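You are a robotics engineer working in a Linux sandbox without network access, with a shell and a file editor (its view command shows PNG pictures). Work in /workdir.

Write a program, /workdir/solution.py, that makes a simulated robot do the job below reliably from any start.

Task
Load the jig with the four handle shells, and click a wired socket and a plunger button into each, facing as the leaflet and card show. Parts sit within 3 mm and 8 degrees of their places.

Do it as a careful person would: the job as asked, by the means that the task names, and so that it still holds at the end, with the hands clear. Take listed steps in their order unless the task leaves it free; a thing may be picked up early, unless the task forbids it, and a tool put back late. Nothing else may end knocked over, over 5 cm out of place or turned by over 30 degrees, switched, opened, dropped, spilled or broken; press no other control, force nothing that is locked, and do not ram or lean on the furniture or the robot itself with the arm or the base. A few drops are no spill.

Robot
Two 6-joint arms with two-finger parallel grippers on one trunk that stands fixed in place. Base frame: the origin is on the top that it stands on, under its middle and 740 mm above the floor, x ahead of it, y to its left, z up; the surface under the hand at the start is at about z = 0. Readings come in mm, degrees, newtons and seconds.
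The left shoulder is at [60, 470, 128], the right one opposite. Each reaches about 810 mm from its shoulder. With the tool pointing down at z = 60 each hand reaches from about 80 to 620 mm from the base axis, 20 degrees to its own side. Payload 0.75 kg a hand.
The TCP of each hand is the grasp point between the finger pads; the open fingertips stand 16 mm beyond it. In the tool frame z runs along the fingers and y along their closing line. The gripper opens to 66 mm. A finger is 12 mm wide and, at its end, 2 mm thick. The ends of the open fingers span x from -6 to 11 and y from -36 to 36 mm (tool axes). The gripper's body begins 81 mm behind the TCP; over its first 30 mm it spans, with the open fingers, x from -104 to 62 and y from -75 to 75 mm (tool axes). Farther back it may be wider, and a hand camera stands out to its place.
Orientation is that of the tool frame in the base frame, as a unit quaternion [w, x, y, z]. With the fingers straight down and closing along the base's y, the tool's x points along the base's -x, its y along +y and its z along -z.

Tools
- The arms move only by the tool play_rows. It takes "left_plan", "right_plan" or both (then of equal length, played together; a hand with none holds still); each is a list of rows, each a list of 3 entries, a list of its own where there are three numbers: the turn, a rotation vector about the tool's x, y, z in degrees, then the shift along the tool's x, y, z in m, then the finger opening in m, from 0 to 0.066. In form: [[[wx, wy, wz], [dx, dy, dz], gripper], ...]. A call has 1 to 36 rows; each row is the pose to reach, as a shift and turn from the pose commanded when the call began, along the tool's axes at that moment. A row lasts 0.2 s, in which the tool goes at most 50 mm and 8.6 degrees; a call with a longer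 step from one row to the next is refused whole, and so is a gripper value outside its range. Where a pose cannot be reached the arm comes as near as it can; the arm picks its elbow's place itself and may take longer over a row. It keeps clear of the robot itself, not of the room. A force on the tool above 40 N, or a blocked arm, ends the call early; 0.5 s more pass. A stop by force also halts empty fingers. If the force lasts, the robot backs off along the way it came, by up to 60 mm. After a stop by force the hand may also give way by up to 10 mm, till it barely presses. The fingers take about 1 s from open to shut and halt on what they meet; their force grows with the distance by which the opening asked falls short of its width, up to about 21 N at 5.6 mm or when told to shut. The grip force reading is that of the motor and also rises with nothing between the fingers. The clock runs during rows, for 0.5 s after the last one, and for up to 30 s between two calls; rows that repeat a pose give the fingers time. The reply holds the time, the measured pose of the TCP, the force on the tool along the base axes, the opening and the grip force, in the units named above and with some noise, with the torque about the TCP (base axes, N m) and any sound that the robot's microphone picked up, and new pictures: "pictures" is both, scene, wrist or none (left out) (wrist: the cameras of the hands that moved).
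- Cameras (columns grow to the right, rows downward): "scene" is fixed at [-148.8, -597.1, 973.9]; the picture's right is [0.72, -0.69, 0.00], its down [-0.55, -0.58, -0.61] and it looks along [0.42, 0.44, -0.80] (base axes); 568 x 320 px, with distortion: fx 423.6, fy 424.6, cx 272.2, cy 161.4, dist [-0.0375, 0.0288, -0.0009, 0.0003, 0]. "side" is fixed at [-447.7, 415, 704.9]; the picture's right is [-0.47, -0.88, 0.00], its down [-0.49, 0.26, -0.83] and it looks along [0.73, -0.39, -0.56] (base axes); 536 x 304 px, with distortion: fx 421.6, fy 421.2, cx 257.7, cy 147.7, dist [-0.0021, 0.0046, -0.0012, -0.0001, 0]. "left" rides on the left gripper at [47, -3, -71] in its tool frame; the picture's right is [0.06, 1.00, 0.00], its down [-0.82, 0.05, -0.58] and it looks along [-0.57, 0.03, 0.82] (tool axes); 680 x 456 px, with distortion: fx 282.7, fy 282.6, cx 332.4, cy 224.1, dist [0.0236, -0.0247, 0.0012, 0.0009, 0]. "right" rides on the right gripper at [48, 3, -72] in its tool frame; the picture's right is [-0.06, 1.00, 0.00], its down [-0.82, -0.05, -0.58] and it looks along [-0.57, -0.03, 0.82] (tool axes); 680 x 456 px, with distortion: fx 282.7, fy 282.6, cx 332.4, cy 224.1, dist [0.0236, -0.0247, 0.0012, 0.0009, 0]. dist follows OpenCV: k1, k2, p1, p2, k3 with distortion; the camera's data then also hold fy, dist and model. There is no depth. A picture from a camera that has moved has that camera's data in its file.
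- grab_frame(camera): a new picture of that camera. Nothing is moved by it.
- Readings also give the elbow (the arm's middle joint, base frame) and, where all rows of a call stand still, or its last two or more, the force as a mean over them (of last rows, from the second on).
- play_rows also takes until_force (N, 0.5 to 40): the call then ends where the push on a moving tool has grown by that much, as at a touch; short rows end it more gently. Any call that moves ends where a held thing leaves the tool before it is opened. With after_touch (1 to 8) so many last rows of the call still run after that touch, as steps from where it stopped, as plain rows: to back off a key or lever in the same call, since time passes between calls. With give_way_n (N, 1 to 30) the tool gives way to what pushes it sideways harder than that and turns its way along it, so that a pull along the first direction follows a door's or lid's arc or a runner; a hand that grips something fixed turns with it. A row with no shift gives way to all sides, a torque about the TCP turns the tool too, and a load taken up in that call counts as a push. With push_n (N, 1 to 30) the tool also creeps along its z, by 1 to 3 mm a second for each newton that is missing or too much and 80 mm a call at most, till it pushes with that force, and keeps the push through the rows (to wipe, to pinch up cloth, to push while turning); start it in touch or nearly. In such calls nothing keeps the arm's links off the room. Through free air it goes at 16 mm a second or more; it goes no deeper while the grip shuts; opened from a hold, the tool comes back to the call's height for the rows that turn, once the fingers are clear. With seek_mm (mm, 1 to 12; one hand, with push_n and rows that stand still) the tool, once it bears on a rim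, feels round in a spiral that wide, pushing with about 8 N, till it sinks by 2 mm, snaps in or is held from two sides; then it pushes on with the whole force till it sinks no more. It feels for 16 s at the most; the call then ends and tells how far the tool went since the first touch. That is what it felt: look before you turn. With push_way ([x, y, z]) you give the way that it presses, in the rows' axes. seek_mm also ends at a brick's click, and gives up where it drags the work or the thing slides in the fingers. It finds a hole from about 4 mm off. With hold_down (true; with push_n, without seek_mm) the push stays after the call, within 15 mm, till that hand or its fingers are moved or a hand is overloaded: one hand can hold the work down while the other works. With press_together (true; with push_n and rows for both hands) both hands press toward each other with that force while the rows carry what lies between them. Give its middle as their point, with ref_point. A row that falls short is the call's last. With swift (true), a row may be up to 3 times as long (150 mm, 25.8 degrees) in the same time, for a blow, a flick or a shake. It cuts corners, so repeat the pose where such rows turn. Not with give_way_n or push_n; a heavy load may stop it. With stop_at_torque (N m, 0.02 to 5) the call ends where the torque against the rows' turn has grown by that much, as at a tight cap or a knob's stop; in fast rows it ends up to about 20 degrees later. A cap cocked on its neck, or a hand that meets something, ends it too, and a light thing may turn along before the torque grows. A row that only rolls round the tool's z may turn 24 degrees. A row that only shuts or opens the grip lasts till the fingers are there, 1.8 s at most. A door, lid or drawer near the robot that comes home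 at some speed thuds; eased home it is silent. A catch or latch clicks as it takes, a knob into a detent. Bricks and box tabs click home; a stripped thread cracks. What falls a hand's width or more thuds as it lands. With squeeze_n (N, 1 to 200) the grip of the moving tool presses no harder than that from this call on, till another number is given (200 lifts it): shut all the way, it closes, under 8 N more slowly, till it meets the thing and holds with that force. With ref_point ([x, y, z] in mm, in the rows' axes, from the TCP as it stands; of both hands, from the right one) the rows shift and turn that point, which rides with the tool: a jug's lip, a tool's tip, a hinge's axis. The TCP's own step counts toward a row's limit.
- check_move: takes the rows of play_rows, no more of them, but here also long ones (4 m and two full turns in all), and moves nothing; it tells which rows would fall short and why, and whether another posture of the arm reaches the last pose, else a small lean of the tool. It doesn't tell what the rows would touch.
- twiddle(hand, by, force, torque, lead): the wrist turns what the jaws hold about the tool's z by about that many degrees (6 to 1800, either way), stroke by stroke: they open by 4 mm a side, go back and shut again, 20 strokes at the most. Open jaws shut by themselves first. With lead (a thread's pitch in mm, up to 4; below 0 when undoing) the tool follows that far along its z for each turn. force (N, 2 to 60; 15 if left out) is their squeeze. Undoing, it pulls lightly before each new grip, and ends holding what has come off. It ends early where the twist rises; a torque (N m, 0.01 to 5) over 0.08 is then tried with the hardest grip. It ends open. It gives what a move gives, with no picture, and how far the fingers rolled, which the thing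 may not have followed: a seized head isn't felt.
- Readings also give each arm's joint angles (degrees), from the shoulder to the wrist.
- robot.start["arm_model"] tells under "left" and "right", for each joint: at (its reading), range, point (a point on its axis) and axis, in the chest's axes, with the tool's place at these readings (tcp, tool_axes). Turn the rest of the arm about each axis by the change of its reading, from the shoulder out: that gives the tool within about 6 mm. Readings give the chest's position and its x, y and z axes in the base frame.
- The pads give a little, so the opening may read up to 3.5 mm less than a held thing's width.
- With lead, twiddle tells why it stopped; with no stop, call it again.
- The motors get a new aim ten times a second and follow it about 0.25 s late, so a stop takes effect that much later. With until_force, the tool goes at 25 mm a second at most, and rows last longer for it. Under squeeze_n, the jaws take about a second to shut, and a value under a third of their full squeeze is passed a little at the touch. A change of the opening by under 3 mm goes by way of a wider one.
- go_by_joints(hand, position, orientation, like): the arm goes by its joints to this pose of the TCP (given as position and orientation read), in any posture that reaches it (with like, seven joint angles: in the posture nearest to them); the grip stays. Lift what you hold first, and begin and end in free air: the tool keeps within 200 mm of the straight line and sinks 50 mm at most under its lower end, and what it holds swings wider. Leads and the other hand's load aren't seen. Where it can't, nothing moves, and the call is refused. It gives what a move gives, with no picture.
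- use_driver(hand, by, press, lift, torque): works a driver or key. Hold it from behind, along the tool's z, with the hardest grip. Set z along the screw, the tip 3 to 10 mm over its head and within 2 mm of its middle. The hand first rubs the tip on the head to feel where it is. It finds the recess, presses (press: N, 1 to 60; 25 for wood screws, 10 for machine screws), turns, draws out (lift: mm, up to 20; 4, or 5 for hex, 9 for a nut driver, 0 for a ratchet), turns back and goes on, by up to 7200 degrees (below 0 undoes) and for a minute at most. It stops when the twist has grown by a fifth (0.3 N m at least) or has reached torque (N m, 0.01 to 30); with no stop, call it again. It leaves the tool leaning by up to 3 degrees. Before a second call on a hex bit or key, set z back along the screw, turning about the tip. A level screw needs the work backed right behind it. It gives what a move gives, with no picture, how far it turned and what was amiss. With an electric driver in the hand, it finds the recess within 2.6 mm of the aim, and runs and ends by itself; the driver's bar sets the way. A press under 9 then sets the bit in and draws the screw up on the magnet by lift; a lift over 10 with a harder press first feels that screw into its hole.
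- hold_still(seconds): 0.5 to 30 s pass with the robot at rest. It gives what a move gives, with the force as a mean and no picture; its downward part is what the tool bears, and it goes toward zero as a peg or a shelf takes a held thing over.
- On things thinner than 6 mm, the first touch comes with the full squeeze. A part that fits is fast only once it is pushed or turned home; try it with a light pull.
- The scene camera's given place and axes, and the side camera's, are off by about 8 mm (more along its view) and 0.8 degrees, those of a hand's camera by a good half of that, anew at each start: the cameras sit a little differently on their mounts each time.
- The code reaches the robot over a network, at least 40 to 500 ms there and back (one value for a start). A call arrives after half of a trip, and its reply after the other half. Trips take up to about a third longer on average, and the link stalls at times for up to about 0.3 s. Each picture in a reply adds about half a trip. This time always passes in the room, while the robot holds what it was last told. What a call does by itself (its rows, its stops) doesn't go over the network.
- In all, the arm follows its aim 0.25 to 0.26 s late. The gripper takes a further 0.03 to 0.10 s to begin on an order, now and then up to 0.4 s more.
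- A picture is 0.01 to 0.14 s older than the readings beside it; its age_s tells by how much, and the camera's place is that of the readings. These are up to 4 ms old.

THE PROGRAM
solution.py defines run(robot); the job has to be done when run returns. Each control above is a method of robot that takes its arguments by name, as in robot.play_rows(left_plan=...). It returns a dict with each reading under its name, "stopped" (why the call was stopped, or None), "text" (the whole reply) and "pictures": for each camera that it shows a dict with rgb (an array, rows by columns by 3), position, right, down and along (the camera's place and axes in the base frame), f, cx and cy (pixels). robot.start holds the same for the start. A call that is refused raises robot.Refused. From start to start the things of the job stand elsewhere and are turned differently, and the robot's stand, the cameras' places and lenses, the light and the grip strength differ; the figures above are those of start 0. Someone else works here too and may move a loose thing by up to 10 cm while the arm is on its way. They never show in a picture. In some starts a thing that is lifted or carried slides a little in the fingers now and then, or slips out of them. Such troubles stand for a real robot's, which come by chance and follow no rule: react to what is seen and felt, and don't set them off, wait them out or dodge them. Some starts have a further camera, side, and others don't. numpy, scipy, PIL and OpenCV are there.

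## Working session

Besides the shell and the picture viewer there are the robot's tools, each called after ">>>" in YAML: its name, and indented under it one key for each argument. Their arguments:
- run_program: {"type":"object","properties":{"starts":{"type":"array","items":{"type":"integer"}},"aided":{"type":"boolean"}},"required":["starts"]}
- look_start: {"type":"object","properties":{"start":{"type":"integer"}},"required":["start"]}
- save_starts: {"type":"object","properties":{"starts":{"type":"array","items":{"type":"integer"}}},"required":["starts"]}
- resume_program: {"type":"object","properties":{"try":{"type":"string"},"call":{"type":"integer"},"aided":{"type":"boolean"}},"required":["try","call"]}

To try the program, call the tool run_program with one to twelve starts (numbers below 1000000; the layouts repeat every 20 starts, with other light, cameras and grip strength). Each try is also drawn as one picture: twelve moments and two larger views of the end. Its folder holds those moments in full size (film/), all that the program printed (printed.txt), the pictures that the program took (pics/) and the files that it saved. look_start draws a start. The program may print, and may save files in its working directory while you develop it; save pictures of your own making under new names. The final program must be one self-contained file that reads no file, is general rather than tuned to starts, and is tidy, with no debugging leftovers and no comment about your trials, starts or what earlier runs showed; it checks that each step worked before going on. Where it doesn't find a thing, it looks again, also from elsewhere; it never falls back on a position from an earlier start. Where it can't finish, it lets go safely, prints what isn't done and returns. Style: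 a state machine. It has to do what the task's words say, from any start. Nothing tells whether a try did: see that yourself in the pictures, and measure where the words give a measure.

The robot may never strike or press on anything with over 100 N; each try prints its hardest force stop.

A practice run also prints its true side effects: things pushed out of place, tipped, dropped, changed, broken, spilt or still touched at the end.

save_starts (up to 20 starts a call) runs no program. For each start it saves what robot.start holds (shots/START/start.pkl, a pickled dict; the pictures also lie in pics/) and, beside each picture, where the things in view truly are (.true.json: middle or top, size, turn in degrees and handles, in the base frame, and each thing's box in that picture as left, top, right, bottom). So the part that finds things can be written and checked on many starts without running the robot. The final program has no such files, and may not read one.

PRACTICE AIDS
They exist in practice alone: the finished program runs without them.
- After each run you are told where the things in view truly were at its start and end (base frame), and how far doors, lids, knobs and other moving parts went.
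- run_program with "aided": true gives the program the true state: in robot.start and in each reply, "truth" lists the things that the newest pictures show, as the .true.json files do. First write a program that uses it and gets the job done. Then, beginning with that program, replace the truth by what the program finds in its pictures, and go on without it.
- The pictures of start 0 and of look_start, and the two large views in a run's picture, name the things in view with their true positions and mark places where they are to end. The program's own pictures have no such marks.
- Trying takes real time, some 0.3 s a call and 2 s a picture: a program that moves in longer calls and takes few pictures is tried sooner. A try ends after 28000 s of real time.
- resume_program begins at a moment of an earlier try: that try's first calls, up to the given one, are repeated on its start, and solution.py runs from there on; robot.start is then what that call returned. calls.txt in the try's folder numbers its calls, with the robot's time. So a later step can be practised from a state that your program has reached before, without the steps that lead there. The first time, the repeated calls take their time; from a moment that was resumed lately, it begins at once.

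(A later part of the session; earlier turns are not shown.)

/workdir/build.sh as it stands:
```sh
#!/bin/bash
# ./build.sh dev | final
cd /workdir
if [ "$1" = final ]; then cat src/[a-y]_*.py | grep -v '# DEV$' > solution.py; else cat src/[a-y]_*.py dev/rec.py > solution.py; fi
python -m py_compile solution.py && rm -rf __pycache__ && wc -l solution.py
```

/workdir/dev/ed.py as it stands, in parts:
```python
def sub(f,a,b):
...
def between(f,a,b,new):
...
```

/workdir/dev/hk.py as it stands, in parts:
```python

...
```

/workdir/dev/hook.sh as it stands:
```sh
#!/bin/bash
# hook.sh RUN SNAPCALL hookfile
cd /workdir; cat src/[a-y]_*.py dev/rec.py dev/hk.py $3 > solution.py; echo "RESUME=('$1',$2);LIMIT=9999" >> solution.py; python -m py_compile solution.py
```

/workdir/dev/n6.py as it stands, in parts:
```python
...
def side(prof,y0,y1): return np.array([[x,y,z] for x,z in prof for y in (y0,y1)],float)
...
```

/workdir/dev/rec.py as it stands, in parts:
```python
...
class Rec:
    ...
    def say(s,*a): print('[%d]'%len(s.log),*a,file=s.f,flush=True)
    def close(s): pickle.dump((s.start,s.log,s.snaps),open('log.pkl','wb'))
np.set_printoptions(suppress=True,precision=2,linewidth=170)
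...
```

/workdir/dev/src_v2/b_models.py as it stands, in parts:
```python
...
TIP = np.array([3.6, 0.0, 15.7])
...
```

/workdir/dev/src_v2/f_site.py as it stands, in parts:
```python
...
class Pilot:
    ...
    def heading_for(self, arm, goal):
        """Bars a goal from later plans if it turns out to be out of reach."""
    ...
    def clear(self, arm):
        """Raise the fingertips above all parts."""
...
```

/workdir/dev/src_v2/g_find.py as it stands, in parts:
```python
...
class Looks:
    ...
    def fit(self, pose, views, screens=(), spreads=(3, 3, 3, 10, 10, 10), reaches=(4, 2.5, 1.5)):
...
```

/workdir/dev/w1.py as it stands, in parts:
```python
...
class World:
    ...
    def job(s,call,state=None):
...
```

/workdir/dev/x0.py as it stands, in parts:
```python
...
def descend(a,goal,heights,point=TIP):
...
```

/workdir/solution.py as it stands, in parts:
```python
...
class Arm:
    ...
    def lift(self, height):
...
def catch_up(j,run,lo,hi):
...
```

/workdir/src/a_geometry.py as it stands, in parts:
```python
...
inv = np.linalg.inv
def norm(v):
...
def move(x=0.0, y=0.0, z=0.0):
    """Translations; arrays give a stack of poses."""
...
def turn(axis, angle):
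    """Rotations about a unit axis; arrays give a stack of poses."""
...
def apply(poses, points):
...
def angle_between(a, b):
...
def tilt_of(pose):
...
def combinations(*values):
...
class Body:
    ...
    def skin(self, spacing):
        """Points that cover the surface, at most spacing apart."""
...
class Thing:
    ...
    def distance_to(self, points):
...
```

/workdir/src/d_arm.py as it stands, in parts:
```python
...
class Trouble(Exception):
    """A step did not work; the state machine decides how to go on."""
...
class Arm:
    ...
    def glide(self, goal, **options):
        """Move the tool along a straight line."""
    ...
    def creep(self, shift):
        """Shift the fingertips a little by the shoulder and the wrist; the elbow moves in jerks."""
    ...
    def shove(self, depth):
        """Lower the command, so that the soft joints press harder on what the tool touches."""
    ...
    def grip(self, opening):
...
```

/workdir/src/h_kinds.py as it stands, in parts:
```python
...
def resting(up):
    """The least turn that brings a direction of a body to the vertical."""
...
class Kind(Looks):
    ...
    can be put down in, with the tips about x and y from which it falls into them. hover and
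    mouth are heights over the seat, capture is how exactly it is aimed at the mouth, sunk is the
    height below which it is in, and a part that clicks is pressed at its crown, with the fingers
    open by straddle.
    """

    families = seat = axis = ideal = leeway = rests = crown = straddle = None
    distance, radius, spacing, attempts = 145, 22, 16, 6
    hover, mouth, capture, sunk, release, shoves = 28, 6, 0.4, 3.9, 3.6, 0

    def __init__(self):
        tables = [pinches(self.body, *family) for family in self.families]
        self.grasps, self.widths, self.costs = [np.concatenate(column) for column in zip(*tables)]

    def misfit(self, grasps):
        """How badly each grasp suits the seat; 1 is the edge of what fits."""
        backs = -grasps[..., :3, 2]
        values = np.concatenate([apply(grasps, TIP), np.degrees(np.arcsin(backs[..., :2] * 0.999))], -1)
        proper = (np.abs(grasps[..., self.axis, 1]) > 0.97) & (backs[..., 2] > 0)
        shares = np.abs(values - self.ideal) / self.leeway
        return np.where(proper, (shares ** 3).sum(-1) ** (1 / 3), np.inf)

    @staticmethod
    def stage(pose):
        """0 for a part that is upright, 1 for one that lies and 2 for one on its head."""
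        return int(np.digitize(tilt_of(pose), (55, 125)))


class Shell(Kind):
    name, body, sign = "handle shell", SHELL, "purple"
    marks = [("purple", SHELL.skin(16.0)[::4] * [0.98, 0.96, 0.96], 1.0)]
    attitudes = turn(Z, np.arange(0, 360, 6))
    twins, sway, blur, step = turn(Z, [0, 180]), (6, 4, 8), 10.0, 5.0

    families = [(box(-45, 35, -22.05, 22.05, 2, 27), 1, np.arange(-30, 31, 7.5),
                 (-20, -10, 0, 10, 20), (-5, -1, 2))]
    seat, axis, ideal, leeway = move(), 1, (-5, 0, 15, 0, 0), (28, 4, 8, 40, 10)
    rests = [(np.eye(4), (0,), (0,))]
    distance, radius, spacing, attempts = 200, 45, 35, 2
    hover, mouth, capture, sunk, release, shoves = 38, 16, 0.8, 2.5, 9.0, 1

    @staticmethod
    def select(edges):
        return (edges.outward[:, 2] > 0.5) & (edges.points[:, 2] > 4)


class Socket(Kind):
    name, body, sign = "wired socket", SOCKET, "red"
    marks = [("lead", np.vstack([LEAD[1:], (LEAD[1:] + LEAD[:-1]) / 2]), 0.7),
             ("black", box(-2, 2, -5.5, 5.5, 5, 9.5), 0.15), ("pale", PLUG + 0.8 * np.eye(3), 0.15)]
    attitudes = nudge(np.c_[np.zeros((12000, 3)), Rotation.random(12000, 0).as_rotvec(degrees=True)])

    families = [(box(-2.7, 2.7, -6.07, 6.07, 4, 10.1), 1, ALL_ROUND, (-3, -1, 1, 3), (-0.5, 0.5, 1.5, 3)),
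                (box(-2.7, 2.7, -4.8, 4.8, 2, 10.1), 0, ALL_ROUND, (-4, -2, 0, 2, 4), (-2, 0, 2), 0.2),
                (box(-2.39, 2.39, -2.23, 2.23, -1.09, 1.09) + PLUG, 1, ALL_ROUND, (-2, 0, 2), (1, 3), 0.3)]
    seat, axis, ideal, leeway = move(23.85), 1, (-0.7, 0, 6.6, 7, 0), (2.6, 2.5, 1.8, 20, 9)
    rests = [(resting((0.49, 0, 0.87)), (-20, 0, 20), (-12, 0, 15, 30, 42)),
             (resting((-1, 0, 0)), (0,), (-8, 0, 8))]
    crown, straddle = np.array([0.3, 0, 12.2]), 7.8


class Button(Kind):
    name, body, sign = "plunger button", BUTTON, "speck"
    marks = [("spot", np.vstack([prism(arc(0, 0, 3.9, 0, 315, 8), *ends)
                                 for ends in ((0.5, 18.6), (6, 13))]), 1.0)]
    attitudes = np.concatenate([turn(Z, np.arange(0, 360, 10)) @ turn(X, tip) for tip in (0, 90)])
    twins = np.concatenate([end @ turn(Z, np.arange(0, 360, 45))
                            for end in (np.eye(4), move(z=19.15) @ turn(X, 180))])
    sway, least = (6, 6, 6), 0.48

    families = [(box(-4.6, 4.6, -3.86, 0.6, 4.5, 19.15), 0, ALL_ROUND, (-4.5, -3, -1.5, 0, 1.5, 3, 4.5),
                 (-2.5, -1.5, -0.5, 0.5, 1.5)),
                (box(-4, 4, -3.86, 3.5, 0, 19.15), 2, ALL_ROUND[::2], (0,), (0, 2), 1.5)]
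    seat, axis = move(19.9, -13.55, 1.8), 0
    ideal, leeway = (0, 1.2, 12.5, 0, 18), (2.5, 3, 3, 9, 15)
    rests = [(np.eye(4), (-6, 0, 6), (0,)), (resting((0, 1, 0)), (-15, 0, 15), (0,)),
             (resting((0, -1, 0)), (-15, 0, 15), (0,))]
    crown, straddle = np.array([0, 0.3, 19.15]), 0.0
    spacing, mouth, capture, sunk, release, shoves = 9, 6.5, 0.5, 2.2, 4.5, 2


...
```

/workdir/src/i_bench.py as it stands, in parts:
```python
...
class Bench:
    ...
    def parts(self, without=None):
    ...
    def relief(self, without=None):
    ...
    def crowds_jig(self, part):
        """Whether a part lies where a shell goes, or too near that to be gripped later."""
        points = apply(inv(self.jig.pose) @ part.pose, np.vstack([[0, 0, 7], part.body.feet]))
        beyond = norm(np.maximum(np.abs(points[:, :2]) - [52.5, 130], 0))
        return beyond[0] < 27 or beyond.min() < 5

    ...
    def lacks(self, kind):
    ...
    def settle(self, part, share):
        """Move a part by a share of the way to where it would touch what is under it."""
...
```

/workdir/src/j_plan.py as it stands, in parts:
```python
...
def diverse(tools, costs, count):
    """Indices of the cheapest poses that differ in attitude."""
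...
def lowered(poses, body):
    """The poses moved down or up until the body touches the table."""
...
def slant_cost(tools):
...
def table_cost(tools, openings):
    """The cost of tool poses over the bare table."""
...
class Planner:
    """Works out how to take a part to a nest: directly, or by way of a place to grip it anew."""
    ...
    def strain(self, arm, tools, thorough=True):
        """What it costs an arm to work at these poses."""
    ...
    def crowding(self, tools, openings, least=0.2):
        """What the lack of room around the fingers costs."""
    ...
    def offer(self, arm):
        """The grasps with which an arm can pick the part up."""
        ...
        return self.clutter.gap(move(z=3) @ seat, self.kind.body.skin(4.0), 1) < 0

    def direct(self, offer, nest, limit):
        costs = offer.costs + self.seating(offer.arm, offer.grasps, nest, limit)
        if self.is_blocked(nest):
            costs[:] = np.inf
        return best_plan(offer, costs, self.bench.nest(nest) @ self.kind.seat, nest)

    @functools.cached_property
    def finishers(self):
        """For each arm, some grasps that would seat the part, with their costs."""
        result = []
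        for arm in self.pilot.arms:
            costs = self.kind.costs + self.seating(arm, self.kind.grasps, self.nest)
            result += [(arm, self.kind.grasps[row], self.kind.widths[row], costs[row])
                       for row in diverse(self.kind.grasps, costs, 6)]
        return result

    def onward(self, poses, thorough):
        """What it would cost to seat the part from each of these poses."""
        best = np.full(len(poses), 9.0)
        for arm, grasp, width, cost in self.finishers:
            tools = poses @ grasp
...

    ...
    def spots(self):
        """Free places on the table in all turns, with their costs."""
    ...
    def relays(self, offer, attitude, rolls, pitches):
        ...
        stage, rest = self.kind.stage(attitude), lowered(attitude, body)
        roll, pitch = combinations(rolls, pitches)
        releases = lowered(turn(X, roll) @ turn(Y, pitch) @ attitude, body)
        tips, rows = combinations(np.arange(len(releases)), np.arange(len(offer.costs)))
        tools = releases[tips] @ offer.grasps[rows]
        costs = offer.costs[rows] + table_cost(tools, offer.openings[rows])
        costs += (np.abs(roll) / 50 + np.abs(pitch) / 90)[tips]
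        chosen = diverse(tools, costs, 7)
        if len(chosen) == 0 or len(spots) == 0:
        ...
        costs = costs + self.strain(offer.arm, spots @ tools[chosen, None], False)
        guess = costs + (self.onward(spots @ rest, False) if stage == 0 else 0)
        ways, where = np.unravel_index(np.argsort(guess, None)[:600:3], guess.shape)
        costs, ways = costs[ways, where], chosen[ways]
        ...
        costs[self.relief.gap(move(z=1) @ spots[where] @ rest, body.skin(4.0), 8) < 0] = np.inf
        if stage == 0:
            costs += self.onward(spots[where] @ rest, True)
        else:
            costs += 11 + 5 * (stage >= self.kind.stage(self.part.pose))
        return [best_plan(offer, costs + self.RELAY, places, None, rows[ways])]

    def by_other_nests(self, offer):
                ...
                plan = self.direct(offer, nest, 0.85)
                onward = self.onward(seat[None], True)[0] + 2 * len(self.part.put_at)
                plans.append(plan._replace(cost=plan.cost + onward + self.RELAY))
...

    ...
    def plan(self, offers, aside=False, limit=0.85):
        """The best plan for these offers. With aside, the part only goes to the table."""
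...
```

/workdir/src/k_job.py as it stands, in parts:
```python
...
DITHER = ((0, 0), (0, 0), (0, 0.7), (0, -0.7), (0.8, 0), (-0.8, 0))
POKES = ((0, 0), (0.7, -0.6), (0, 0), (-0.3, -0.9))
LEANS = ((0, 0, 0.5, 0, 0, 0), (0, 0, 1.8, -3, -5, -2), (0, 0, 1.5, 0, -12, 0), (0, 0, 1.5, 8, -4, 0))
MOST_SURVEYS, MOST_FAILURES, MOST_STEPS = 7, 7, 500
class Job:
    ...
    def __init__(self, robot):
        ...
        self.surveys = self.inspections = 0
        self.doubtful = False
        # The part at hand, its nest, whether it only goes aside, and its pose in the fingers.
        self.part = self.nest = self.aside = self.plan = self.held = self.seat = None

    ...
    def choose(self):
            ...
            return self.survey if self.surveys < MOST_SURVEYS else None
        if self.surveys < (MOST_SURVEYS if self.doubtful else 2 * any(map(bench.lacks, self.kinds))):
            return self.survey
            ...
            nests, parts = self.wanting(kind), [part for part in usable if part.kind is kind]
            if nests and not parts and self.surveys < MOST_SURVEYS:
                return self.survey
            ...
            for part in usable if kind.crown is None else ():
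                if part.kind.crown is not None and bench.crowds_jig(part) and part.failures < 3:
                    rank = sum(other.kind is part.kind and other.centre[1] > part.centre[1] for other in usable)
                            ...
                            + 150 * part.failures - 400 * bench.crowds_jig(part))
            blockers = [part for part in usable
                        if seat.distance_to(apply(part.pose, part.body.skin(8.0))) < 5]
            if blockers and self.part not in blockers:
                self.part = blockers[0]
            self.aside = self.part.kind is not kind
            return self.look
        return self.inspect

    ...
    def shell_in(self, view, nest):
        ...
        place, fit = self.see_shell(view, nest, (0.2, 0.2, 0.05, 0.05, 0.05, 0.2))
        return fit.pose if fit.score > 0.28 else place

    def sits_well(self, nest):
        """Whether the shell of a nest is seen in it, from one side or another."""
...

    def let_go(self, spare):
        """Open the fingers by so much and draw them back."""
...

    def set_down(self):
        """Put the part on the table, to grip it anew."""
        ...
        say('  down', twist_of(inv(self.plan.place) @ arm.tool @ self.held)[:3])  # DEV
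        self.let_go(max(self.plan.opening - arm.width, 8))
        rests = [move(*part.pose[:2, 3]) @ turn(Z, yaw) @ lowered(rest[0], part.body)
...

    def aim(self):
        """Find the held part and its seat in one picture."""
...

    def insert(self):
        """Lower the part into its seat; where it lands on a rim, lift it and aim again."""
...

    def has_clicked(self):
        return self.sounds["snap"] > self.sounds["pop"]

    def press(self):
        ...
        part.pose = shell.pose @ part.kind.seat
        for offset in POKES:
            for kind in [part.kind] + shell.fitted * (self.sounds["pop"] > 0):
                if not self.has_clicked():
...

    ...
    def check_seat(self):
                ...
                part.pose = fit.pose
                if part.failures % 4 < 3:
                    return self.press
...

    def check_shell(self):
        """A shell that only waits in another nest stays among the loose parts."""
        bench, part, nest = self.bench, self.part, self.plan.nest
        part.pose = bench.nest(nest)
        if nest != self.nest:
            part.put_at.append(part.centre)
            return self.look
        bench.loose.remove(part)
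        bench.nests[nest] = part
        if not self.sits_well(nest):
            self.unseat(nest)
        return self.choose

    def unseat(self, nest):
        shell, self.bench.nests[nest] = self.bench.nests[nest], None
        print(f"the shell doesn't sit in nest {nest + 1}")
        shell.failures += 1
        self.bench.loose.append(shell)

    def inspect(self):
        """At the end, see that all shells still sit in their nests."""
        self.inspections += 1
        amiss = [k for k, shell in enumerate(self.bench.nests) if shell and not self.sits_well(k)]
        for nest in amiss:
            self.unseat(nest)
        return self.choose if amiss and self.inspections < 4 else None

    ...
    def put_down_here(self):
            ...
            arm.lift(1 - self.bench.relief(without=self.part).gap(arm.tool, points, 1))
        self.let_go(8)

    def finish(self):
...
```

```bash
cd /workdir/dev; cp -r ../src src_v3; cat ed.py; cat > ed1.py <<'E'
from ed import *
K='../src/k_job.py'
between(K,'    def let_go(self, spare):','    def set_down(self):','''    def let_go(self, spare, rise):
        """Open the fingers by so much and draw them back."""
        arm = self.plan.arm
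        self.part.pose, self.held = arm.tool @ self.held, None
        arm.grip(arm.width + spare)
        try:
            arm.glide(move(z=rise / 4) @ arm.tool @ move(z=-0.75 * rise), learn=False)
        except Unreachable:
            self.pilot.clear(arm)

''')
sub(K,"self.let_go(max(self.plan.opening - arm.width, 8))","self.let_go(max(self.plan.opening - arm.width, 8), 0.6 * kind.hover)")
sub(K,"        self.let_go(8)\n","        self.let_go(8, 18)\n")
between(K,'    def insert(self):','    def has_clicked(self):','''    def descend(self, goal, steps):
        """Go down in steps until something snaps, steering back when the part is pushed aside."""
        arm, kind = self.plan.arm, self.part.kind
        for _ in range(steps):
            miss = arm.miss(goal)
            say('   at', miss, self.sounds['snap'])  # DEV
            if not self.sounds["snap"]:
                arm.creep(-np.r_[miss[:2], np.clip(miss[2], 0.9, 0.32 * kind.mouth)])

    def sink(self, goal):
        """Take the part from the mouth of its seat to the bottom. Returns whether it is in."""
        arm, kind = self.plan.arm, self.part.kind
        for steps in (4, 2, 2):
            self.descend(goal, steps)
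            for _ in range(kind.shoves):
                if not self.sounds["snap"] and norm(arm.miss(goal)[:2]) < 2:
                    arm.shove(2.5)
            if not self.sounds["snap"]:
                goal = self.aim()
            tool = inv(self.seat) @ arm.tool
            offset = (tool @ self.held)[:3, 3]
            say('   end', offset, 'h%.1f' % apply(tool, TIP)[2], self.sounds['snap'])  # DEV
            if self.sounds["snap"] or kind.is_in(offset, apply(tool, TIP)):
                return True
            if offset[2] > 0.85 * kind.mouth:
                break
        return False

    def insert(self):
        """Lower the part into its seat; where it lands on a rim, lift it and aim again."""
        arm, kind = self.plan.arm, self.part.kind
        goal = self.aim()
        self.sounds.clear()
        with self.pilot.heading_for(arm, goal):
            for offset in DITHER[:kind.attempts]:
                for height in (kind.mouth + 12, kind.mouth + 5):
                    arm.glide(move(z=height) @ goal)
                goal = move(*offset) @ self.aim()
                arm.creep(-arm.miss(move(z=kind.mouth + 2) @ goal))
                arm.creep(-arm.miss(move(z=kind.mouth) @ goal))
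                arm.settle(move(z=kind.mouth) @ goal, kind.capture, 1.6, 6)
                if self.sink(goal):
                    return self.release
                arm.glide(move(z=kind.mouth + 19) @ goal, learn=False)
        self.bench.misses[self.plan.nest] += 1
        self.bench.ghosts.append((None, self.seat[:3, 3]))
        self.doubtful = kind.crown is None
        self.suspect = None if kind.crown is None else self.nest
        raise Trouble(f"the {kind.name} doesn't go into its place")

    def release(self):
        """Let go in the seat. Open fingers can wedge in a shell and lift it; then they try again."""
        arm, kind, held = self.plan.arm, self.part.kind, self.held
        goal = self.seat @ inv(held)
        self.part.nest = None if kind.crown is None else self.nest
        for share in (1, 0.8, 0.65, 0.65):
            self.let_go(share * kind.release, kind.rise)
            if not kind.straddle:
                break
            arm.grip(kind.straddle)
            say('   shut', arm.width, 'h%.1f' % apply(inv(self.seat) @ arm.tool, TIP)[2], self.sounds['snap'])  # DEV
            if arm.width < kind.straddle + 1.5:
                break
            self.held = held
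            arm.grip(0)
            for _ in range(5):
                miss = arm.miss(goal)
                arm.creep(-np.r_[miss[:2], np.clip(miss[2], 0.9, 2.2)])
        else:
            self.let_go(0.65 * kind.release, 2 * kind.rise)
        return self.check_shell if kind.crown is None else self.press

''')
sub(K,"        for offset in POKES:\n","        for offset in POKES[part.failures % 2]:\n")
sub(K,"POKES = ((0, 0), (0.7, -0.6), (0, 0), (-0.3, -0.9))","POKES = (((0, 0), (0.7, -0.6)), ((0, 0), (-0.3, -0.9)))")
sub(K,"if part.failures % 4 < 3:","if part.failures % 3 != 2:")
sub(K,'''        return fit.pose if fit.score > 0.28 else place
''','''        if fit.score < 0.2 and fit.count > 80:
            self.suspect = nest
            raise Trouble(f"the shell isn't seen in nest {nest + 1}")
        return fit.pose if fit.score > 0.28 else place
''')
sub(K,"        self.doubtful = False\n        #","        # Whether the table, or the shell of a nest, may not be as it is taken to be.\n        self.doubtful, self.suspect = False, None\n        #")
sub(K,'''        if self.surveys < (MOST_SURVEYS if self.doubtful''','''        if self.suspect is not None:
            return self.check_nest
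        if self.surveys < (MOST_SURVEYS if self.doubtful''')
sub(K,"if nests and not parts and self.surveys < MOST_SURVEYS:","if nests and not parts and bench.lacks(kind) and self.surveys < MOST_SURVEYS:")
sub(K,"bench.crowds_jig(part) and part.failures < 3:","bench.crowds_jig(part) and part.failures < 2:")
sub(K,'''            blockers = [part for part in usable
                        if seat.distance_to(apply(part.pose, part.body.skin(8.0))) < 5]
''','''            blockers = [part for part in usable
                        if seat.distance_to(apply(part.pose, part.body.skin(8.0))) < 5]
            if self.part.failures > 2 and not blockers:
                blockers = [part for part in usable if part is not self.part and part.failures < 2
                            and not part.put_at and part.distance_to(self.part.centre) < kind.radius + 25]
''')
sub(K,"self.aside = self.part.kind is not kind\n","self.aside = self.part.kind is not kind\n")
between(K,"    def check_shell(self):","    def inspect(self):",'''    def check_shell(self):
        """A shell that only waits in another nest stays among the loose parts."""
        bench, part, nest = self.bench, self.part, self.plan.nest
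        part.pose = bench.nest(nest)
        if nest != self.nest:
            part.put_at.append(part.centre)
            return self.look
        bench.loose.remove(part)
        bench.nests[nest], self.suspect = part, nest
        return self.check_nest

    def check_nest(self):
        nest, self.suspect = self.suspect, None
        if not self.sits_well(nest):
            self.unseat(nest)
        return self.choose

    def unseat(self, nest):
        shell, self.bench.nests[nest] = self.bench.nests[nest], None
        print(f"the shell doesn't sit in nest {nest + 1}")
        for part in self.bench.loose:
            part.nest = None if part.nest == nest else part.nest
        shell.failures += 1
        self.bench.loose.append(shell)

''')
H='../src/h_kinds.py'
sub(H,'''    hover, mouth, capture, sunk, release, shoves = 28, 6, 0.4, 3.9, 3.6, 0
''','''    hover, mouth, capture, sunk, release, rise, shoves = 28, 6, 0.4, None, 3.3, 8, 0
''')
sub(H,"hover, mouth, capture, sunk, release, shoves = 38, 16, 0.8, 2.5, 9.0, 1","hover, mouth, capture, sunk, release, rise, shoves = 38, 16, 0.8, 2.5, 9.0, 23, 1")
sub(H,"spacing, mouth, capture, sunk, release, shoves = 9, 6.5, 0.5, 2.2, 4.5, 2","spacing, mouth, capture, sunk, release, rise, shoves = 9, 6.5, 0.5, 2.2, 4.5, 18, 2")
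sub(H,'''    @staticmethod
    def stage(pose):''','''    def is_in(self, offset, tip):
        """Whether the part is in its seat, by where it and the fingertips are from there."""
        return offset[2] < self.sunk

    @staticmethod
    def stage(pose):''')
sub(H,"ALL_ROUND, (-3, -1, 1, 3), (-0.5, 0.5, 1.5, 3)),","ALL_ROUND, (-3.5, -2, 0, 2, 3.5), (-0.5, 0.5, 1.5, 3)),")
sub(H,"move(23.85), 1, (-0.7, 0, 6.6, 7, 0), (2.6, 2.5, 1.8, 20, 9)","move(23.85), 1, (-2.4, 0, 6.6, 0, 0), (2.6, 2.5, 1.8, 17, 9)")
sub(H,'''             (resting((-1, 0, 0)), (0,), (-8, 0, 8))]
    crown, straddle = np.array([0.3, 0, 12.2]), 7.8
''','''             (resting((-1, 0, 0)), (0,), (-8, 0, 8)),
             (resting((0.5, 0.87, 0)), (0,), (0,)), (resting((-0.29, -0.96, 0)), (0,), (0,))]
    crown, straddle = np.array([0.3, 0, 12.2]), 7.8

    def is_in(self, offset, tip):
        """The fingertips come to rest on the slot's walls before the socket is at the bottom."""
        return abs(offset[0]) < 1.8 and abs(offset[1]) < 0.8 and offset[2] + tip[2] < 13
''')
sub('../src/i_bench.py','''        return beyond[0] < 27 or beyond.min() < 5''','''        return beyond[0] < (100 if part.kind.stage(part.pose) else 27) or beyond.min() < 5''')
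P='../src/j_plan.py'
between(P,"    def onward(self, poses, thorough):","    @functools.cached_property\n    def spots",'''    def righters(self, rest):
        """For each arm, some grasps that would set the part upright from a rest, with their costs."""
        kind = self.kind
        grasps, openings = kind.grasps, kind.widths + 9.5
        releases, tips = self.releases(*kind.rests[0])
        costs = np.where(np.isfinite(table_cost(rest @ grasps, openings)), kind.costs, np.inf)
        rows = np.nonzero(np.isfinite(costs))[0]
        costs[rows] += (table_cost(releases[:, None] @ grasps[rows], openings[rows]) + tips[:, None]).min(0)
        return [(arm, grasps[row], kind.widths[row], costs[row])
                for arm in self.pilot.arms for row in diverse(grasps, costs, 5)]

    def onward(self, poses, ways, thorough):
        """What it would cost to go on from each of these poses, in the best of the ways."""
        best = np.full(len(poses), 9.0)
        for arm, grasp, width, cost in ways:
            tools = poses @ grasp
            costs = cost + slant_cost(tools) + self.strain(arm, tools, thorough)
            if thorough:
                costs += self.crowding(tools, np.full(len(tools), width + 9.5))
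            best = np.minimum(best, costs)
        return best

    def releases(self, attitude, rolls, pitches):
        """The poses on the table from which the part falls into an attitude, with their costs."""
        roll, pitch = combinations(rolls, pitches)
        poses = lowered(turn(X, roll) @ turn(Y, pitch) @ attitude, self.kind.body)
        return poses, np.abs(roll) / 50 + np.abs(pitch) / 90

''')
sub(P,'''        roll, pitch = combinations(rolls, pitches)
        releases = lowered(turn(X, roll) @ turn(Y, pitch) @ attitude, body)
        tips,''','''        releases, tip_costs = self.releases(attitude, rolls, pitches)
        tips,''')
sub(P,'''        costs = offer.costs[rows] + table_cost(tools, offer.openings[rows])
        costs += (np.abs(roll) / 50 + np.abs(pitch) / 90)[tips]
''','''        costs = offer.costs[rows] + table_cost(tools, offer.openings[rows]) + tip_costs[tips]
''')
sub(P,'''        guess = costs + (self.onward(spots @ rest, False) if stage == 0 else 0)
''','''        sequels = self.righters(rest) if stage else self.finishers
        guess = costs + self.onward(spots @ rest, sequels, False)
''')
sub(P,'''        if stage == 0:
            costs += self.onward(spots[where] @ rest, True)
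        else:
            costs += 11 + 5 * (stage >= self.kind.stage(self.part.pose))
''','''        costs += self.onward(spots[where] @ rest, sequels, True)
        costs += (stage > 0) * (8 + 3 * (stage >= self.kind.stage(self.part.pose)))
''')
sub(P,"self.onward(seat[None], True)[0]","self.onward(seat[None], self.finishers, True)[0]")
E
python ed1.py; python p3.py 023_start66 346 492; python p3.py 023_start69 648;  python p3.py 023_start71 857
```

```text
def sub(f,a,b):
    f='/workdir/src/'+f;s=open(f).read();assert s.count(a)==1,(f,a,s.count(a));open(f,'w').write(s.replace(a,b))
def between(f,a,b,new):
    f='/workdir/src/'+f;s=open(f).read();i=s.index(a);j=s.index(b,i+1);open(f,'w').write(s[:i]+new+s[j:])
[327.4 -93.3   3.1] y-144 up [0.58 0.71 0.4 ] fail 0 jig [222. -44.  10.]
  left slant 500 ease 225 bulk 1 room 1 3.9
    relay [np.float64(9.1)]
    relay []
    relay [np.float64(22.3)]
    relay []
  right slant 500 ease 494 bulk 0 room 0 99.0
[322.1 -87.    3.4] y-148 up [ 0.5   0.87 -0.01] fail 1 jig [222. -44.  10.]
  left slant 244 ease 44 bulk 39 room 39 1.5
    relay [np.float64(inf)]
    relay []
    relay [np.float64(19.5)]
    relay []
  right slant 244 ease 242 bulk 67 room 67 1.5
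    relay []
    relay []
    relay [np.float64(19.3)]
    relay []
[289.5 108.4  16.6] y6 up [-0.29 -0.96  0.  ] fail 1 jig [319.   4.  10.]
  left slant 282 ease 252 bulk 218 room 77 0.6
    relay [np.float64(inf)]
    relay []
    relay []
    relay [np.float64(17.1)]
  right slant 282 ease 113 bulk 50 room 0 99.0
[297.4 -34.7  18.1] y-57 up [-0.39 -0.29 -0.88] fail 1 jig [314.   5.  10.]
  left slant 1138 ease 307 bulk 265 room 0 99.0
  right slant 1138 ease 870 bulk 667 room 0 99.0
```

```bash
cd /workdir/dev; cat > ed1.py <<'E'
from ed import *
K='k_job.py'
between(K,'    def descend(self, goal, steps):','            if not self.sounds["snap"]:\n                goal = self.aim()','''    def descend(self, goal, steps):
        """Go down by these steps at most, steering back when the part is pushed aside."""
        arm, snaps = self.plan.arm, self.sounds["snap"]
        for step in steps:
            miss = arm.miss(goal)
            say('   at', miss, self.sounds['snap'])  # DEV
            if self.sounds["snap"] == snaps:
                arm.creep(-np.r_[miss[:2], np.clip(miss[2], 0.9, step)])

    def sink(self, goal):
        """Take the part from the mouth of its seat to the bottom. Returns whether it is in."""
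        arm, kind = self.plan.arm, self.part.kind
        for steps in ([0.32 * kind.mouth] * 4, [1, 1], [1, 1]):
            self.descend(goal, steps)
            for _ in range(kind.shoves):
                if not self.sounds["snap"] and arm.miss(goal)[2] < 0.6 * kind.mouth:
                    arm.shove(2.5)
''')
sub(K,'''            for _ in range(5):
                miss = arm.miss(goal)
                arm.creep(-np.r_[miss[:2], np.clip(miss[2], 0.9, 2.2)])
''','''            self.descend(goal, [2.2] * 5)
''')
E
python ed1.py; cat > p4.py <<'E'
from w1 import *
import time
w=World(sys.argv[1]);rng=np.random.default_rng(int(sys.argv[3]))
for up in ((0.49,0,0.87),(0.5,0.87,0),(0.58,0.7,0.42),(-0.29,-0.96,0),(-1,0,0),(-0.37,-0.28,-0.88)):
  for t in range(4):
    j=w.job(int(sys.argv[2]),'pick');part=j.part;k=part.kind;j.bench.nests=[s for s in j.bench.nests];rel=j.bench.relief(without=part)
    while True:
        p=np.array([rng.uniform(120,480),rng.uniform(-380,380),0])
        if rel.height(p,45)==0: break
    part.pose=move(*p)@turn(Z,rng.uniform(0,360))@lowered(resting(up),k.body);part.failures=0;nest=int(rng.integers(4));out=[];t0=time.time()
    for s in range(5):
        P=Planner(j.bench,j.pilot,part,nest)
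        try: pl=P.plan(map(P.offer,j.arms))
        except Trouble: out.append('NOWAY');break
        g=pl.grasp;out.append('%s%.1f w%.0f sl%.0f'%(pl.arm.side[0],pl.cost,pl.width,180-tilt_of(part.pose@g)))
        if pl.nest is not None: out.append('IN %s %s'%(apply(g,TIP).round(1),np.degrees(np.arcsin(-g[0,2])).round()));break
        rests=[move(*pl.place[:2,3])@turn(Z,y)@lowered(r[0],k.body) for r in k.rests for y in range(0,360,3)]
        i=angle_between(np.array(rests),pl.place).argmin();part.pose=rests[i];part.put_at.append(part.centre);out.append('ABCD'[i//120]+' |')
    print(up,p[:2].round(),nest,*out,'%.0fs'%(time.time()-t0))
E
python p4.py 023_start66 492 0
```

```text
(0.49, 0, 0.87) [ 349. -175.] 0 r1.0 w12 sl22 IN [-2.   0.   6.8] 7.0 0s
(0.49, 0, 0.87) [ 414. -378.] 0 r1.0 w12 sl29 IN [-2.   0.   6.6] -0.0 0s
(0.49, 0, 0.87) [353.  88.] 1 l3.9 w12 sl1 A | r1.0 w12 sl29 IN [-2.   0.   6.6] -0.0 0s
(0.49, 0, 0.87) [ 362. -228.] 3 r2.9 w12 sl29 IN [-2.   0.   6.6] -0.0 0s
(0.5, 0.87, 0) [343. 376.] 0 l9.0 w5 sl41 A | r1.0 w12 sl29 IN [-2.   0.   6.6] -0.0 0s
(0.5, 0.87, 0) [454. 356.] 1 l7.8 w5 sl41 A | r1.4 w12 sl29 IN [-2.   0.   6.6] -0.0 0s
(0.5, 0.87, 0) [431. 366.] 1 l8.8 w5 sl41 A | r1.0 w12 sl22 IN [-2.   0.   6.8] 7.0 0s
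(0.5, 0.87, 0) [470. 296.] 0 l8.7 w5 sl37 A | r1.0 w12 sl22 IN [-2.   0.   6.8] 7.0 0s
(0.58, 0.7, 0.42) [ 379. -368.] 0 r7.6 w5 sl36 A | r1.0 w12 sl29 IN [-2.   0.   6.6] -0.0 0s
(0.58, 0.7, 0.42) [296. 362.] 2 l6.7 w5 sl36 A | l1.0 w12 sl29 IN [-2.   0.   6.6] -0.0 0s
(0.58, 0.7, 0.42) [465. 324.] 2 l6.4 w5 sl36 A | l1.0 w12 sl29 IN [-2.   0.   6.6] -0.0 0s
(0.58, 0.7, 0.42) [398. 363.] 3 l6.5 w5 sl36 A | l1.0 w12 sl29 IN [-2.   0.   6.6] -0.0 0s
(-0.29, -0.96, 0) [ 363. -138.] 0 r16.9 w5 sl17 D | r6.3 w5 sl34 A | r1.0 w12 sl29 IN [-2.   0.   6.6] -0.0 1s
(-0.29, -0.96, 0) [296. 371.] 1 l6.9 w5 sl34 A | r1.2 w12 sl29 IN [-2.   0.   6.6] -0.0 0s
(-0.29, -0.96, 0) [467. 229.] 3 l17.0 w5 sl18 D | l6.8 w5 sl34 A | l1.0 w12 sl29 IN [-2.   0.   6.6] -0.0 1s
(-0.29, -0.96, 0) [237. 375.] 3 l6.7 w5 sl41 A | l1.0 w12 sl29 IN [-2.   0.   6.6] -0.0 0s
(-1, 0, 0) [416. 366.] 0 l7.6 w4 sl37 A | r1.0 w12 sl29 IN [-2.   0.   6.6] -0.0 0s
(-1, 0, 0) [473. 360.] 1 l8.6 w4 sl30 A | r1.0 w12 sl29 IN [-2.   0.   6.6] -0.0 0s
(-1, 0, 0) [ 373. -157.] 2 r17.8 w12 sl8 B | r6.8 w4 sl37 A | r1.0 w12 sl29 IN [-2.   0.   6.6] -0.0 1s
(-1, 0, 0) [413. 378.] 2 l7.5 w4 sl37 A | l1.0 w12 sl29 IN [-2.   0.   6.6] -0.0 0s
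(-0.37, -0.28, -0.88) [ 371. -131.] 3 r16.9 w12 sl27 B | r8.0 w4 sl37 A | l1.0 w12 sl22 IN [-2.   0.   6.8] 7.0 1s
(-0.37, -0.28, -0.88) [262. 374.] 2 l16.6 w5 sl34 D | l6.9 w5 sl34 A | l1.0 w12 sl29 IN [-2.   0.   6.6] -0.0 1s
(-0.37, -0.28, -0.88) [189. 361.] 3 l16.6 w5 sl40 D | l7.2 w5 sl34 A | l1.0 w12 sl29 IN [-2.   0.   6.6] -0.0 1s
(-0.37, -0.28, -0.88) [378. 365.] 1 l17.4 w12 sl27 B | r7.0 w4 sl37 A | r1.0 w12 sl29 IN [-2.   0.   6.6] -0.0 1s
```

```bash
cd /workdir; cat > dev/x1.py <<'E'
def HOOK(j):
    catch_up(j,'023_start69',559,574);j.arms[0].lift(22);j.robot.log+=[('x',{},None)]*15
    return j.insert
E
dev/hook.sh 023_start69 559 dev/x1.py; echo "LIMIT=760" >> solution.py
(for i in $(seq 400); do (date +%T; free -m | sed -n 2p; ps -eo rss,pcpu,args --sort=-rss | head -4 | cut -c1-110) >> /tmp/mon.txt; sleep 120; done) > /dev/null 2>&1 &
```

```text
(no output)
```

>>> resume_program:
  try: "023_start69"
  call: 574

```text
start 69: the program ran to its end; ended at 1469 s after 192 calls; force stops 0; side effects: none; picture: runs/031_start69/film.png
truly, at the start (base frame, mm): handle shell middle [133.0, -38.0, 14.0], turned -1.0 degrees; handle shell middle [320.0, 305.0, 24.0], turned -94.0 degrees; handle shell middle [458.0, 116.0, 14.0], turned -104.0 degrees; handle shell middle [396.0, 313.0, 24.0], turned 72.0 degrees; wired socket middle [161.0, -109.0, 2.0], turned -43.0 degrees; plunger button middle [342.0, -370.0, 10.0], turned -37.0 degrees; wired socket middle [223.0, -85.0, 2.0], turned 73.0 degrees; plunger button middle [403.0, -110.0, 4.0], turned -78.0 degrees; wired socket middle [394.0, -370.0, 2.0], turned -98.0 degrees; plunger button middle [488.0, 7.0, 10.0], turned 35.0 degrees; wired socket middle [210.0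, -323.0, 2.0], turned -72.0 degrees; plunger button middle [166.0, -199.0, 10.0], turned 174.0 degrees; long parts block middle [332.0, -254.0, 14.0], turned -93.0 degrees; narrow foam tray middle [354.0, 301.0, 8.0], turned -91.0 degrees; leaflet middle [650.0, 31.0, 133.0], turned -90.0 degrees; detail card middle [574.0, -426.0, 133.0], turned -76.0 degrees
truly, at the end (base frame, mm): handle shell middle [316.0, -103.0, 24.0], turned 0.0 degrees; handle shell middle [316.0, 41.0, 24.0], turned 0.0 degrees; handle shell middle [318.0, -31.0, 24.0], turned 0.0 degrees; handle shell middle [318.0, 112.0, 24.0], turned 0.0 degrees; wired socket middle [326.0, 45.0, 20.0], turned 0.0 degrees; plunger button middle [342.0, -370.0, 10.0], turned -37.0 degrees; wired socket middle [327.0, 117.0, 20.0], turned -1.0 degrees; plunger button middle [403.0, -110.0, 4.0], turned -78.0 degrees; wired socket middle [326.0, -98.0, 20.0], turned -2.0 degrees; plunger button middle [488.0, 7.0, 10.0], turned 35.0 degrees; wired socket middle [327.0, -26.0, 20.0], turned -1.0 degrees; plunger button middle [166.0, -199.0, 10.0], turned 174.0 degrees; long parts block middle [332.0, -254.0, 14.0], turned -93.0 degrees; narrow foam tray middle [354.0, 302.0, 8.0], turned -91.0 degrees; leaflet middle [650.0, 31.0, 133.0], turned -90.0 degrees; detail card middle [574.0, -426.0, 133.0], turned -76.0 degrees
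```

```bash
cd /workdir; tail -12 /tmp/mon.txt; grep -v "jig 0\|shell 0" runs/031_start69/dev.txt | cut -c1-200
```

```text
19:19:32
Mem:            3984         509        3438          13         267        3475
  RSS %CPU COMMAND
19:21:32
Mem:            3984         366        3609          13         239        3618
  RSS %CPU COMMAND
14968  0.4 /process_api --firecracker-init --addr 0.0.0.0:2024 --max-ws-buffer-size 32768 --block-local-connec
[576]   held 0.54 0.54 n 210 w 10.8 [ 0.52  0.13  0.31 -0.17 -1.88 -0.29] tip [-1.2  -0.21  5.95]
[579]   held 0.50 0.50 n 210 w 10.8 [-0.39 -0.06  0.16  0.31 -0.14 -0.14] tip [-0.8  -0.12  5.79]
[581]    at [ 0.01 -0.17  5.94] 0
[582]    at [0.11 0.27 5.05] 0
[583]    at [-0.06  0.08  3.26] 0
[584]    at [ 0.32 -0.14  2.45] 0
[586]   held 0.52 0.52 n 210 w 10.8 [ 0.15 -0.1  -0.52  0.01 -1.26 -0.65] tip [-0.8  -0.03  6.33]
[586]    end [ 0.49 -0.53  1.55] h7.9 0
[586] == release wired socket 3 left
[589]    shut 7.7 h16.8 0
[589] == press wired socket 3 left
[599]    press [ 0.04 -0.15  3.98] 0 left
[600]    press [-0.23  0.13  0.4 ] 0 left
[601]    press [-0.46  0.17 -0.6 ] 1 left
[601]    press [-0.46  0.17 -0.6 ] 1 left
[602] == choose wired socket 3 left
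[602] == look wired socket 2 None
[610]   look [ 162.3 -111.3    2.5] y-43 up [ 0.48 -0.01  0.88] score 0.61 n 352 moved [ 1.07 -0.8   0.59 -0.53 -0.06 -0.04]
[610] == pick wired socket 2 None
[610]   plan left cost 0.9 w 12.1/21.6 tip [-2.   0.   6.6] back [-0. -0.  1.] camx [-1.  0. -0.] slant 29/0 -> nest 2 [328.3  44.6  19.6] y-0 up [0. 0. 1.] ease 60.26
[617]   hover 0.67 n 217 [0.38 0.15 0.14] [ 0.43 -0.7  -0.05]
[624]   grasp miss [-0.59  0.24 -0.2 ] width 10.8
[627]   held 0.64 0.64 n 210 w 10.8 [-0.01  0.11  0.54  0.03 -0.25 -0.7 ] tip [-1.37 -0.13  6.21]
[627] == carry wired socket 2 left
[629] == insert wired socket 2 left
[630]   held 0.54 0.54 n 207 w 10.8 [ 0.12 -0.06  0.03  0.38 -1.1   0.31] tip [-1.37 -0.02  6.21]
[633]   held 0.53 0.53 n 207 w 10.8 [ 0.21  0.08  0.33 -0.16 -0.25 -0.36] tip [-1.56 -0.12  5.88]
[641]    at [-0.5   1.21  5.8 ] 0
[642]    at [0.68 0.75 4.9 ] 0
[643]    at [0.31 0.55 4.  ] 0
[644]    at [-0.52 -0.93  1.87] 0
[646]   held 0.54 0.54 n 205 w 10.8 [-0.05 -0.    0.24 -0.2  -0.26  0.01] tip [-1.48 -0.14  5.65]
[646]    end [-0.16 -0.51  1.88] h7.5 0
[646] == release wired socket 2 left
[649]    shut 7.7 h18.8 0
[649] == press wired socket 2 left
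[654]    press [-0.01  0.01  3.24] 0 left
[655]    press [ 0.19 -0.32  0.04] 1 left
[655]    press [ 0.19 -0.32  0.04] 1 left
[655]    press [ 0.19 -0.32  0.04] 1 left
[656] == choose wired socket 2 left
[656] == look wired socket 1 None
[666]   look [ 211.7 -323.3    1.5] y-72 up [0.48 0.   0.88] score 0.73 n 363 moved [-0.28  0.4  -1.22 -1.85  0.31  1.04]
[666] == pick wired socket 1 None
[666]   plan right cost 0.9 w 12.1/21.6 tip [-2.   0.   6.6] back [-0. -0.  1.] camx [1. 0. 0.] slant 29/0 -> nest 1 [328.2 -27.4  19.6] y-0 up [0. 0. 1.] ease 58.91
[672]   hover 0.75 n 155 [-0.    0.24 -0.12] [ 0.15 -0.06 -0.22]
[678]   grasp miss [-0.17 -0.46  0.34] width 10.8
[681]   held 0.66 0.66 n 110 w 10.8 [-0.2   0.06  0.1   0.02 -0.42  0.14] tip [-1.93 -0.05  6.12]
[681] == carry wired socket 1 right
[683] == insert wired socket 1 right
[684]   held 0.70 0.70 n 109 w 10.8 [ 0.23 -0.16 -0.24  0.61  0.11  0.29] tip [-2.16  0.18  6.36]
[687]   held 0.69 0.69 n 108 w 10.8 [-0.07  0.19 -0.21 -0.54  0.43 -0.27] tip [-2.14 -0.09  6.55]
[689]    at [0.03 0.05 6.16] 0
[690]    at [-0.17 -0.05  5.66] 0
[691]    at [0.11 0.16 4.46] 0
[692]    at [-0.38 -0.78  1.3 ] 0
[694]   held 0.67 0.67 n 97 w 10.8 [-0.68 -0.17 -0.13  0.38  2.24  0.  ] tip [-1.72  0.13  6.63]
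[694]    end [-0.89 -0.51  1.07] h7.8 0
[694] == release wired socket 1 right
[697]    shut 11.0 h12.6 0
[698]    at [-0.23  0.29  6.5 ] 0
[699]    at [0.46 1.69 6.09] 0
[700]    at [0.46 1.16 5.1 ] 0
[701]    at [0.62 0.22 4.75] 0
[702]    at [-0.21  0.18  3.63] 1
[705]    shut 7.9 h14.0 1
[705] == press wired socket 1 right
[705] == choose wired socket 1 right
[705] == look wired socket 0 None
[714]   look [ 394.9 -370.     0.6] y-98 up [ 0.48 -0.01  0.88] score 0.74 n 367 moved [-0.79 -0.88 -1.13 -3.69  0.69  1.42]
[714] == pick wired socket 0 None
[714]   plan right cost 1.0 w 12.1/21.6 tip [-2.   0.   6.6] back [-0. -0.  1.] camx [-1.  0. -0.] slant 29/0 -> nest 0 [328.1 -99.4  19.6] y-0 up [0. 0. 1.] ease 77.02
[721]   hover 0.72 n 196 [ 0.71 -0.07 -0.67] [ 0.1  -0.63 -0.33]
[732]   grasp miss [ 0.29 -0.66  0.75] width 10.8
[735]   held 0.63 0.63 n 199 w 10.8 [ 0.39  0.33 -0.54 -0.65 -0.33 -0.25] tip [-2.64 -0.41  6.35]
[735] == carry wired socket 0 right
[738] == insert wired socket 0 right
[739]   held 0.62 0.62 n 198 w 10.8 [ 0.38 -0.16  0.67  0.63  0.61  0.58] tip [-3.09 -0.16  5.65]
[742]   held 0.61 0.61 n 197 w 10.8 [-0.45 -0.03  0.41  0.25  0.2   0.07] tip [-2.66 -0.1   5.23]
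[744]    at [-0.15  0.09  6.54] 0
[745]    at [0.12 0.6  5.13] 0
[746]    at [0.3  0.48 2.85] 0
[747]    at [0.19 0.69 2.15] 0
[749]   held 0.54 0.54 n 199 w 10.8 [ 0.64 -0.13 -0.14  0.14 -0.26 -0.06] tip [-3.28  0.04  5.39]
[749]    end [0.15 0.7  1.77] h7.2 0
[749] == release wired socket 0 right
[752]    shut 7.7 h14.1 0
[752] == press wired socket 0 right
[763]    press [0.92 1.28 4.31] 0 right
[764]    press [1.56 2.01 0.8 ] 0 right
[765]    press [ 1.63  1.57 -0.4 ] 1 right
[765]    press [ 1.63  1.57 -0.4 ] 1 right
```

```bash
cd /workdir; sed -i "s/^    def close(s): pickle/    def close(s): import resource;s.say('rss',resource.getrusage(0).ru_maxrss\/\/1024,'cpu',time.process_time());pickle/; s/^RESUME=None;LIMIT=[0-9]*/RESUME=None;LIMIT=1500/" dev/rec.py; ./build.sh dev
```

```text
2385 solution.py
```

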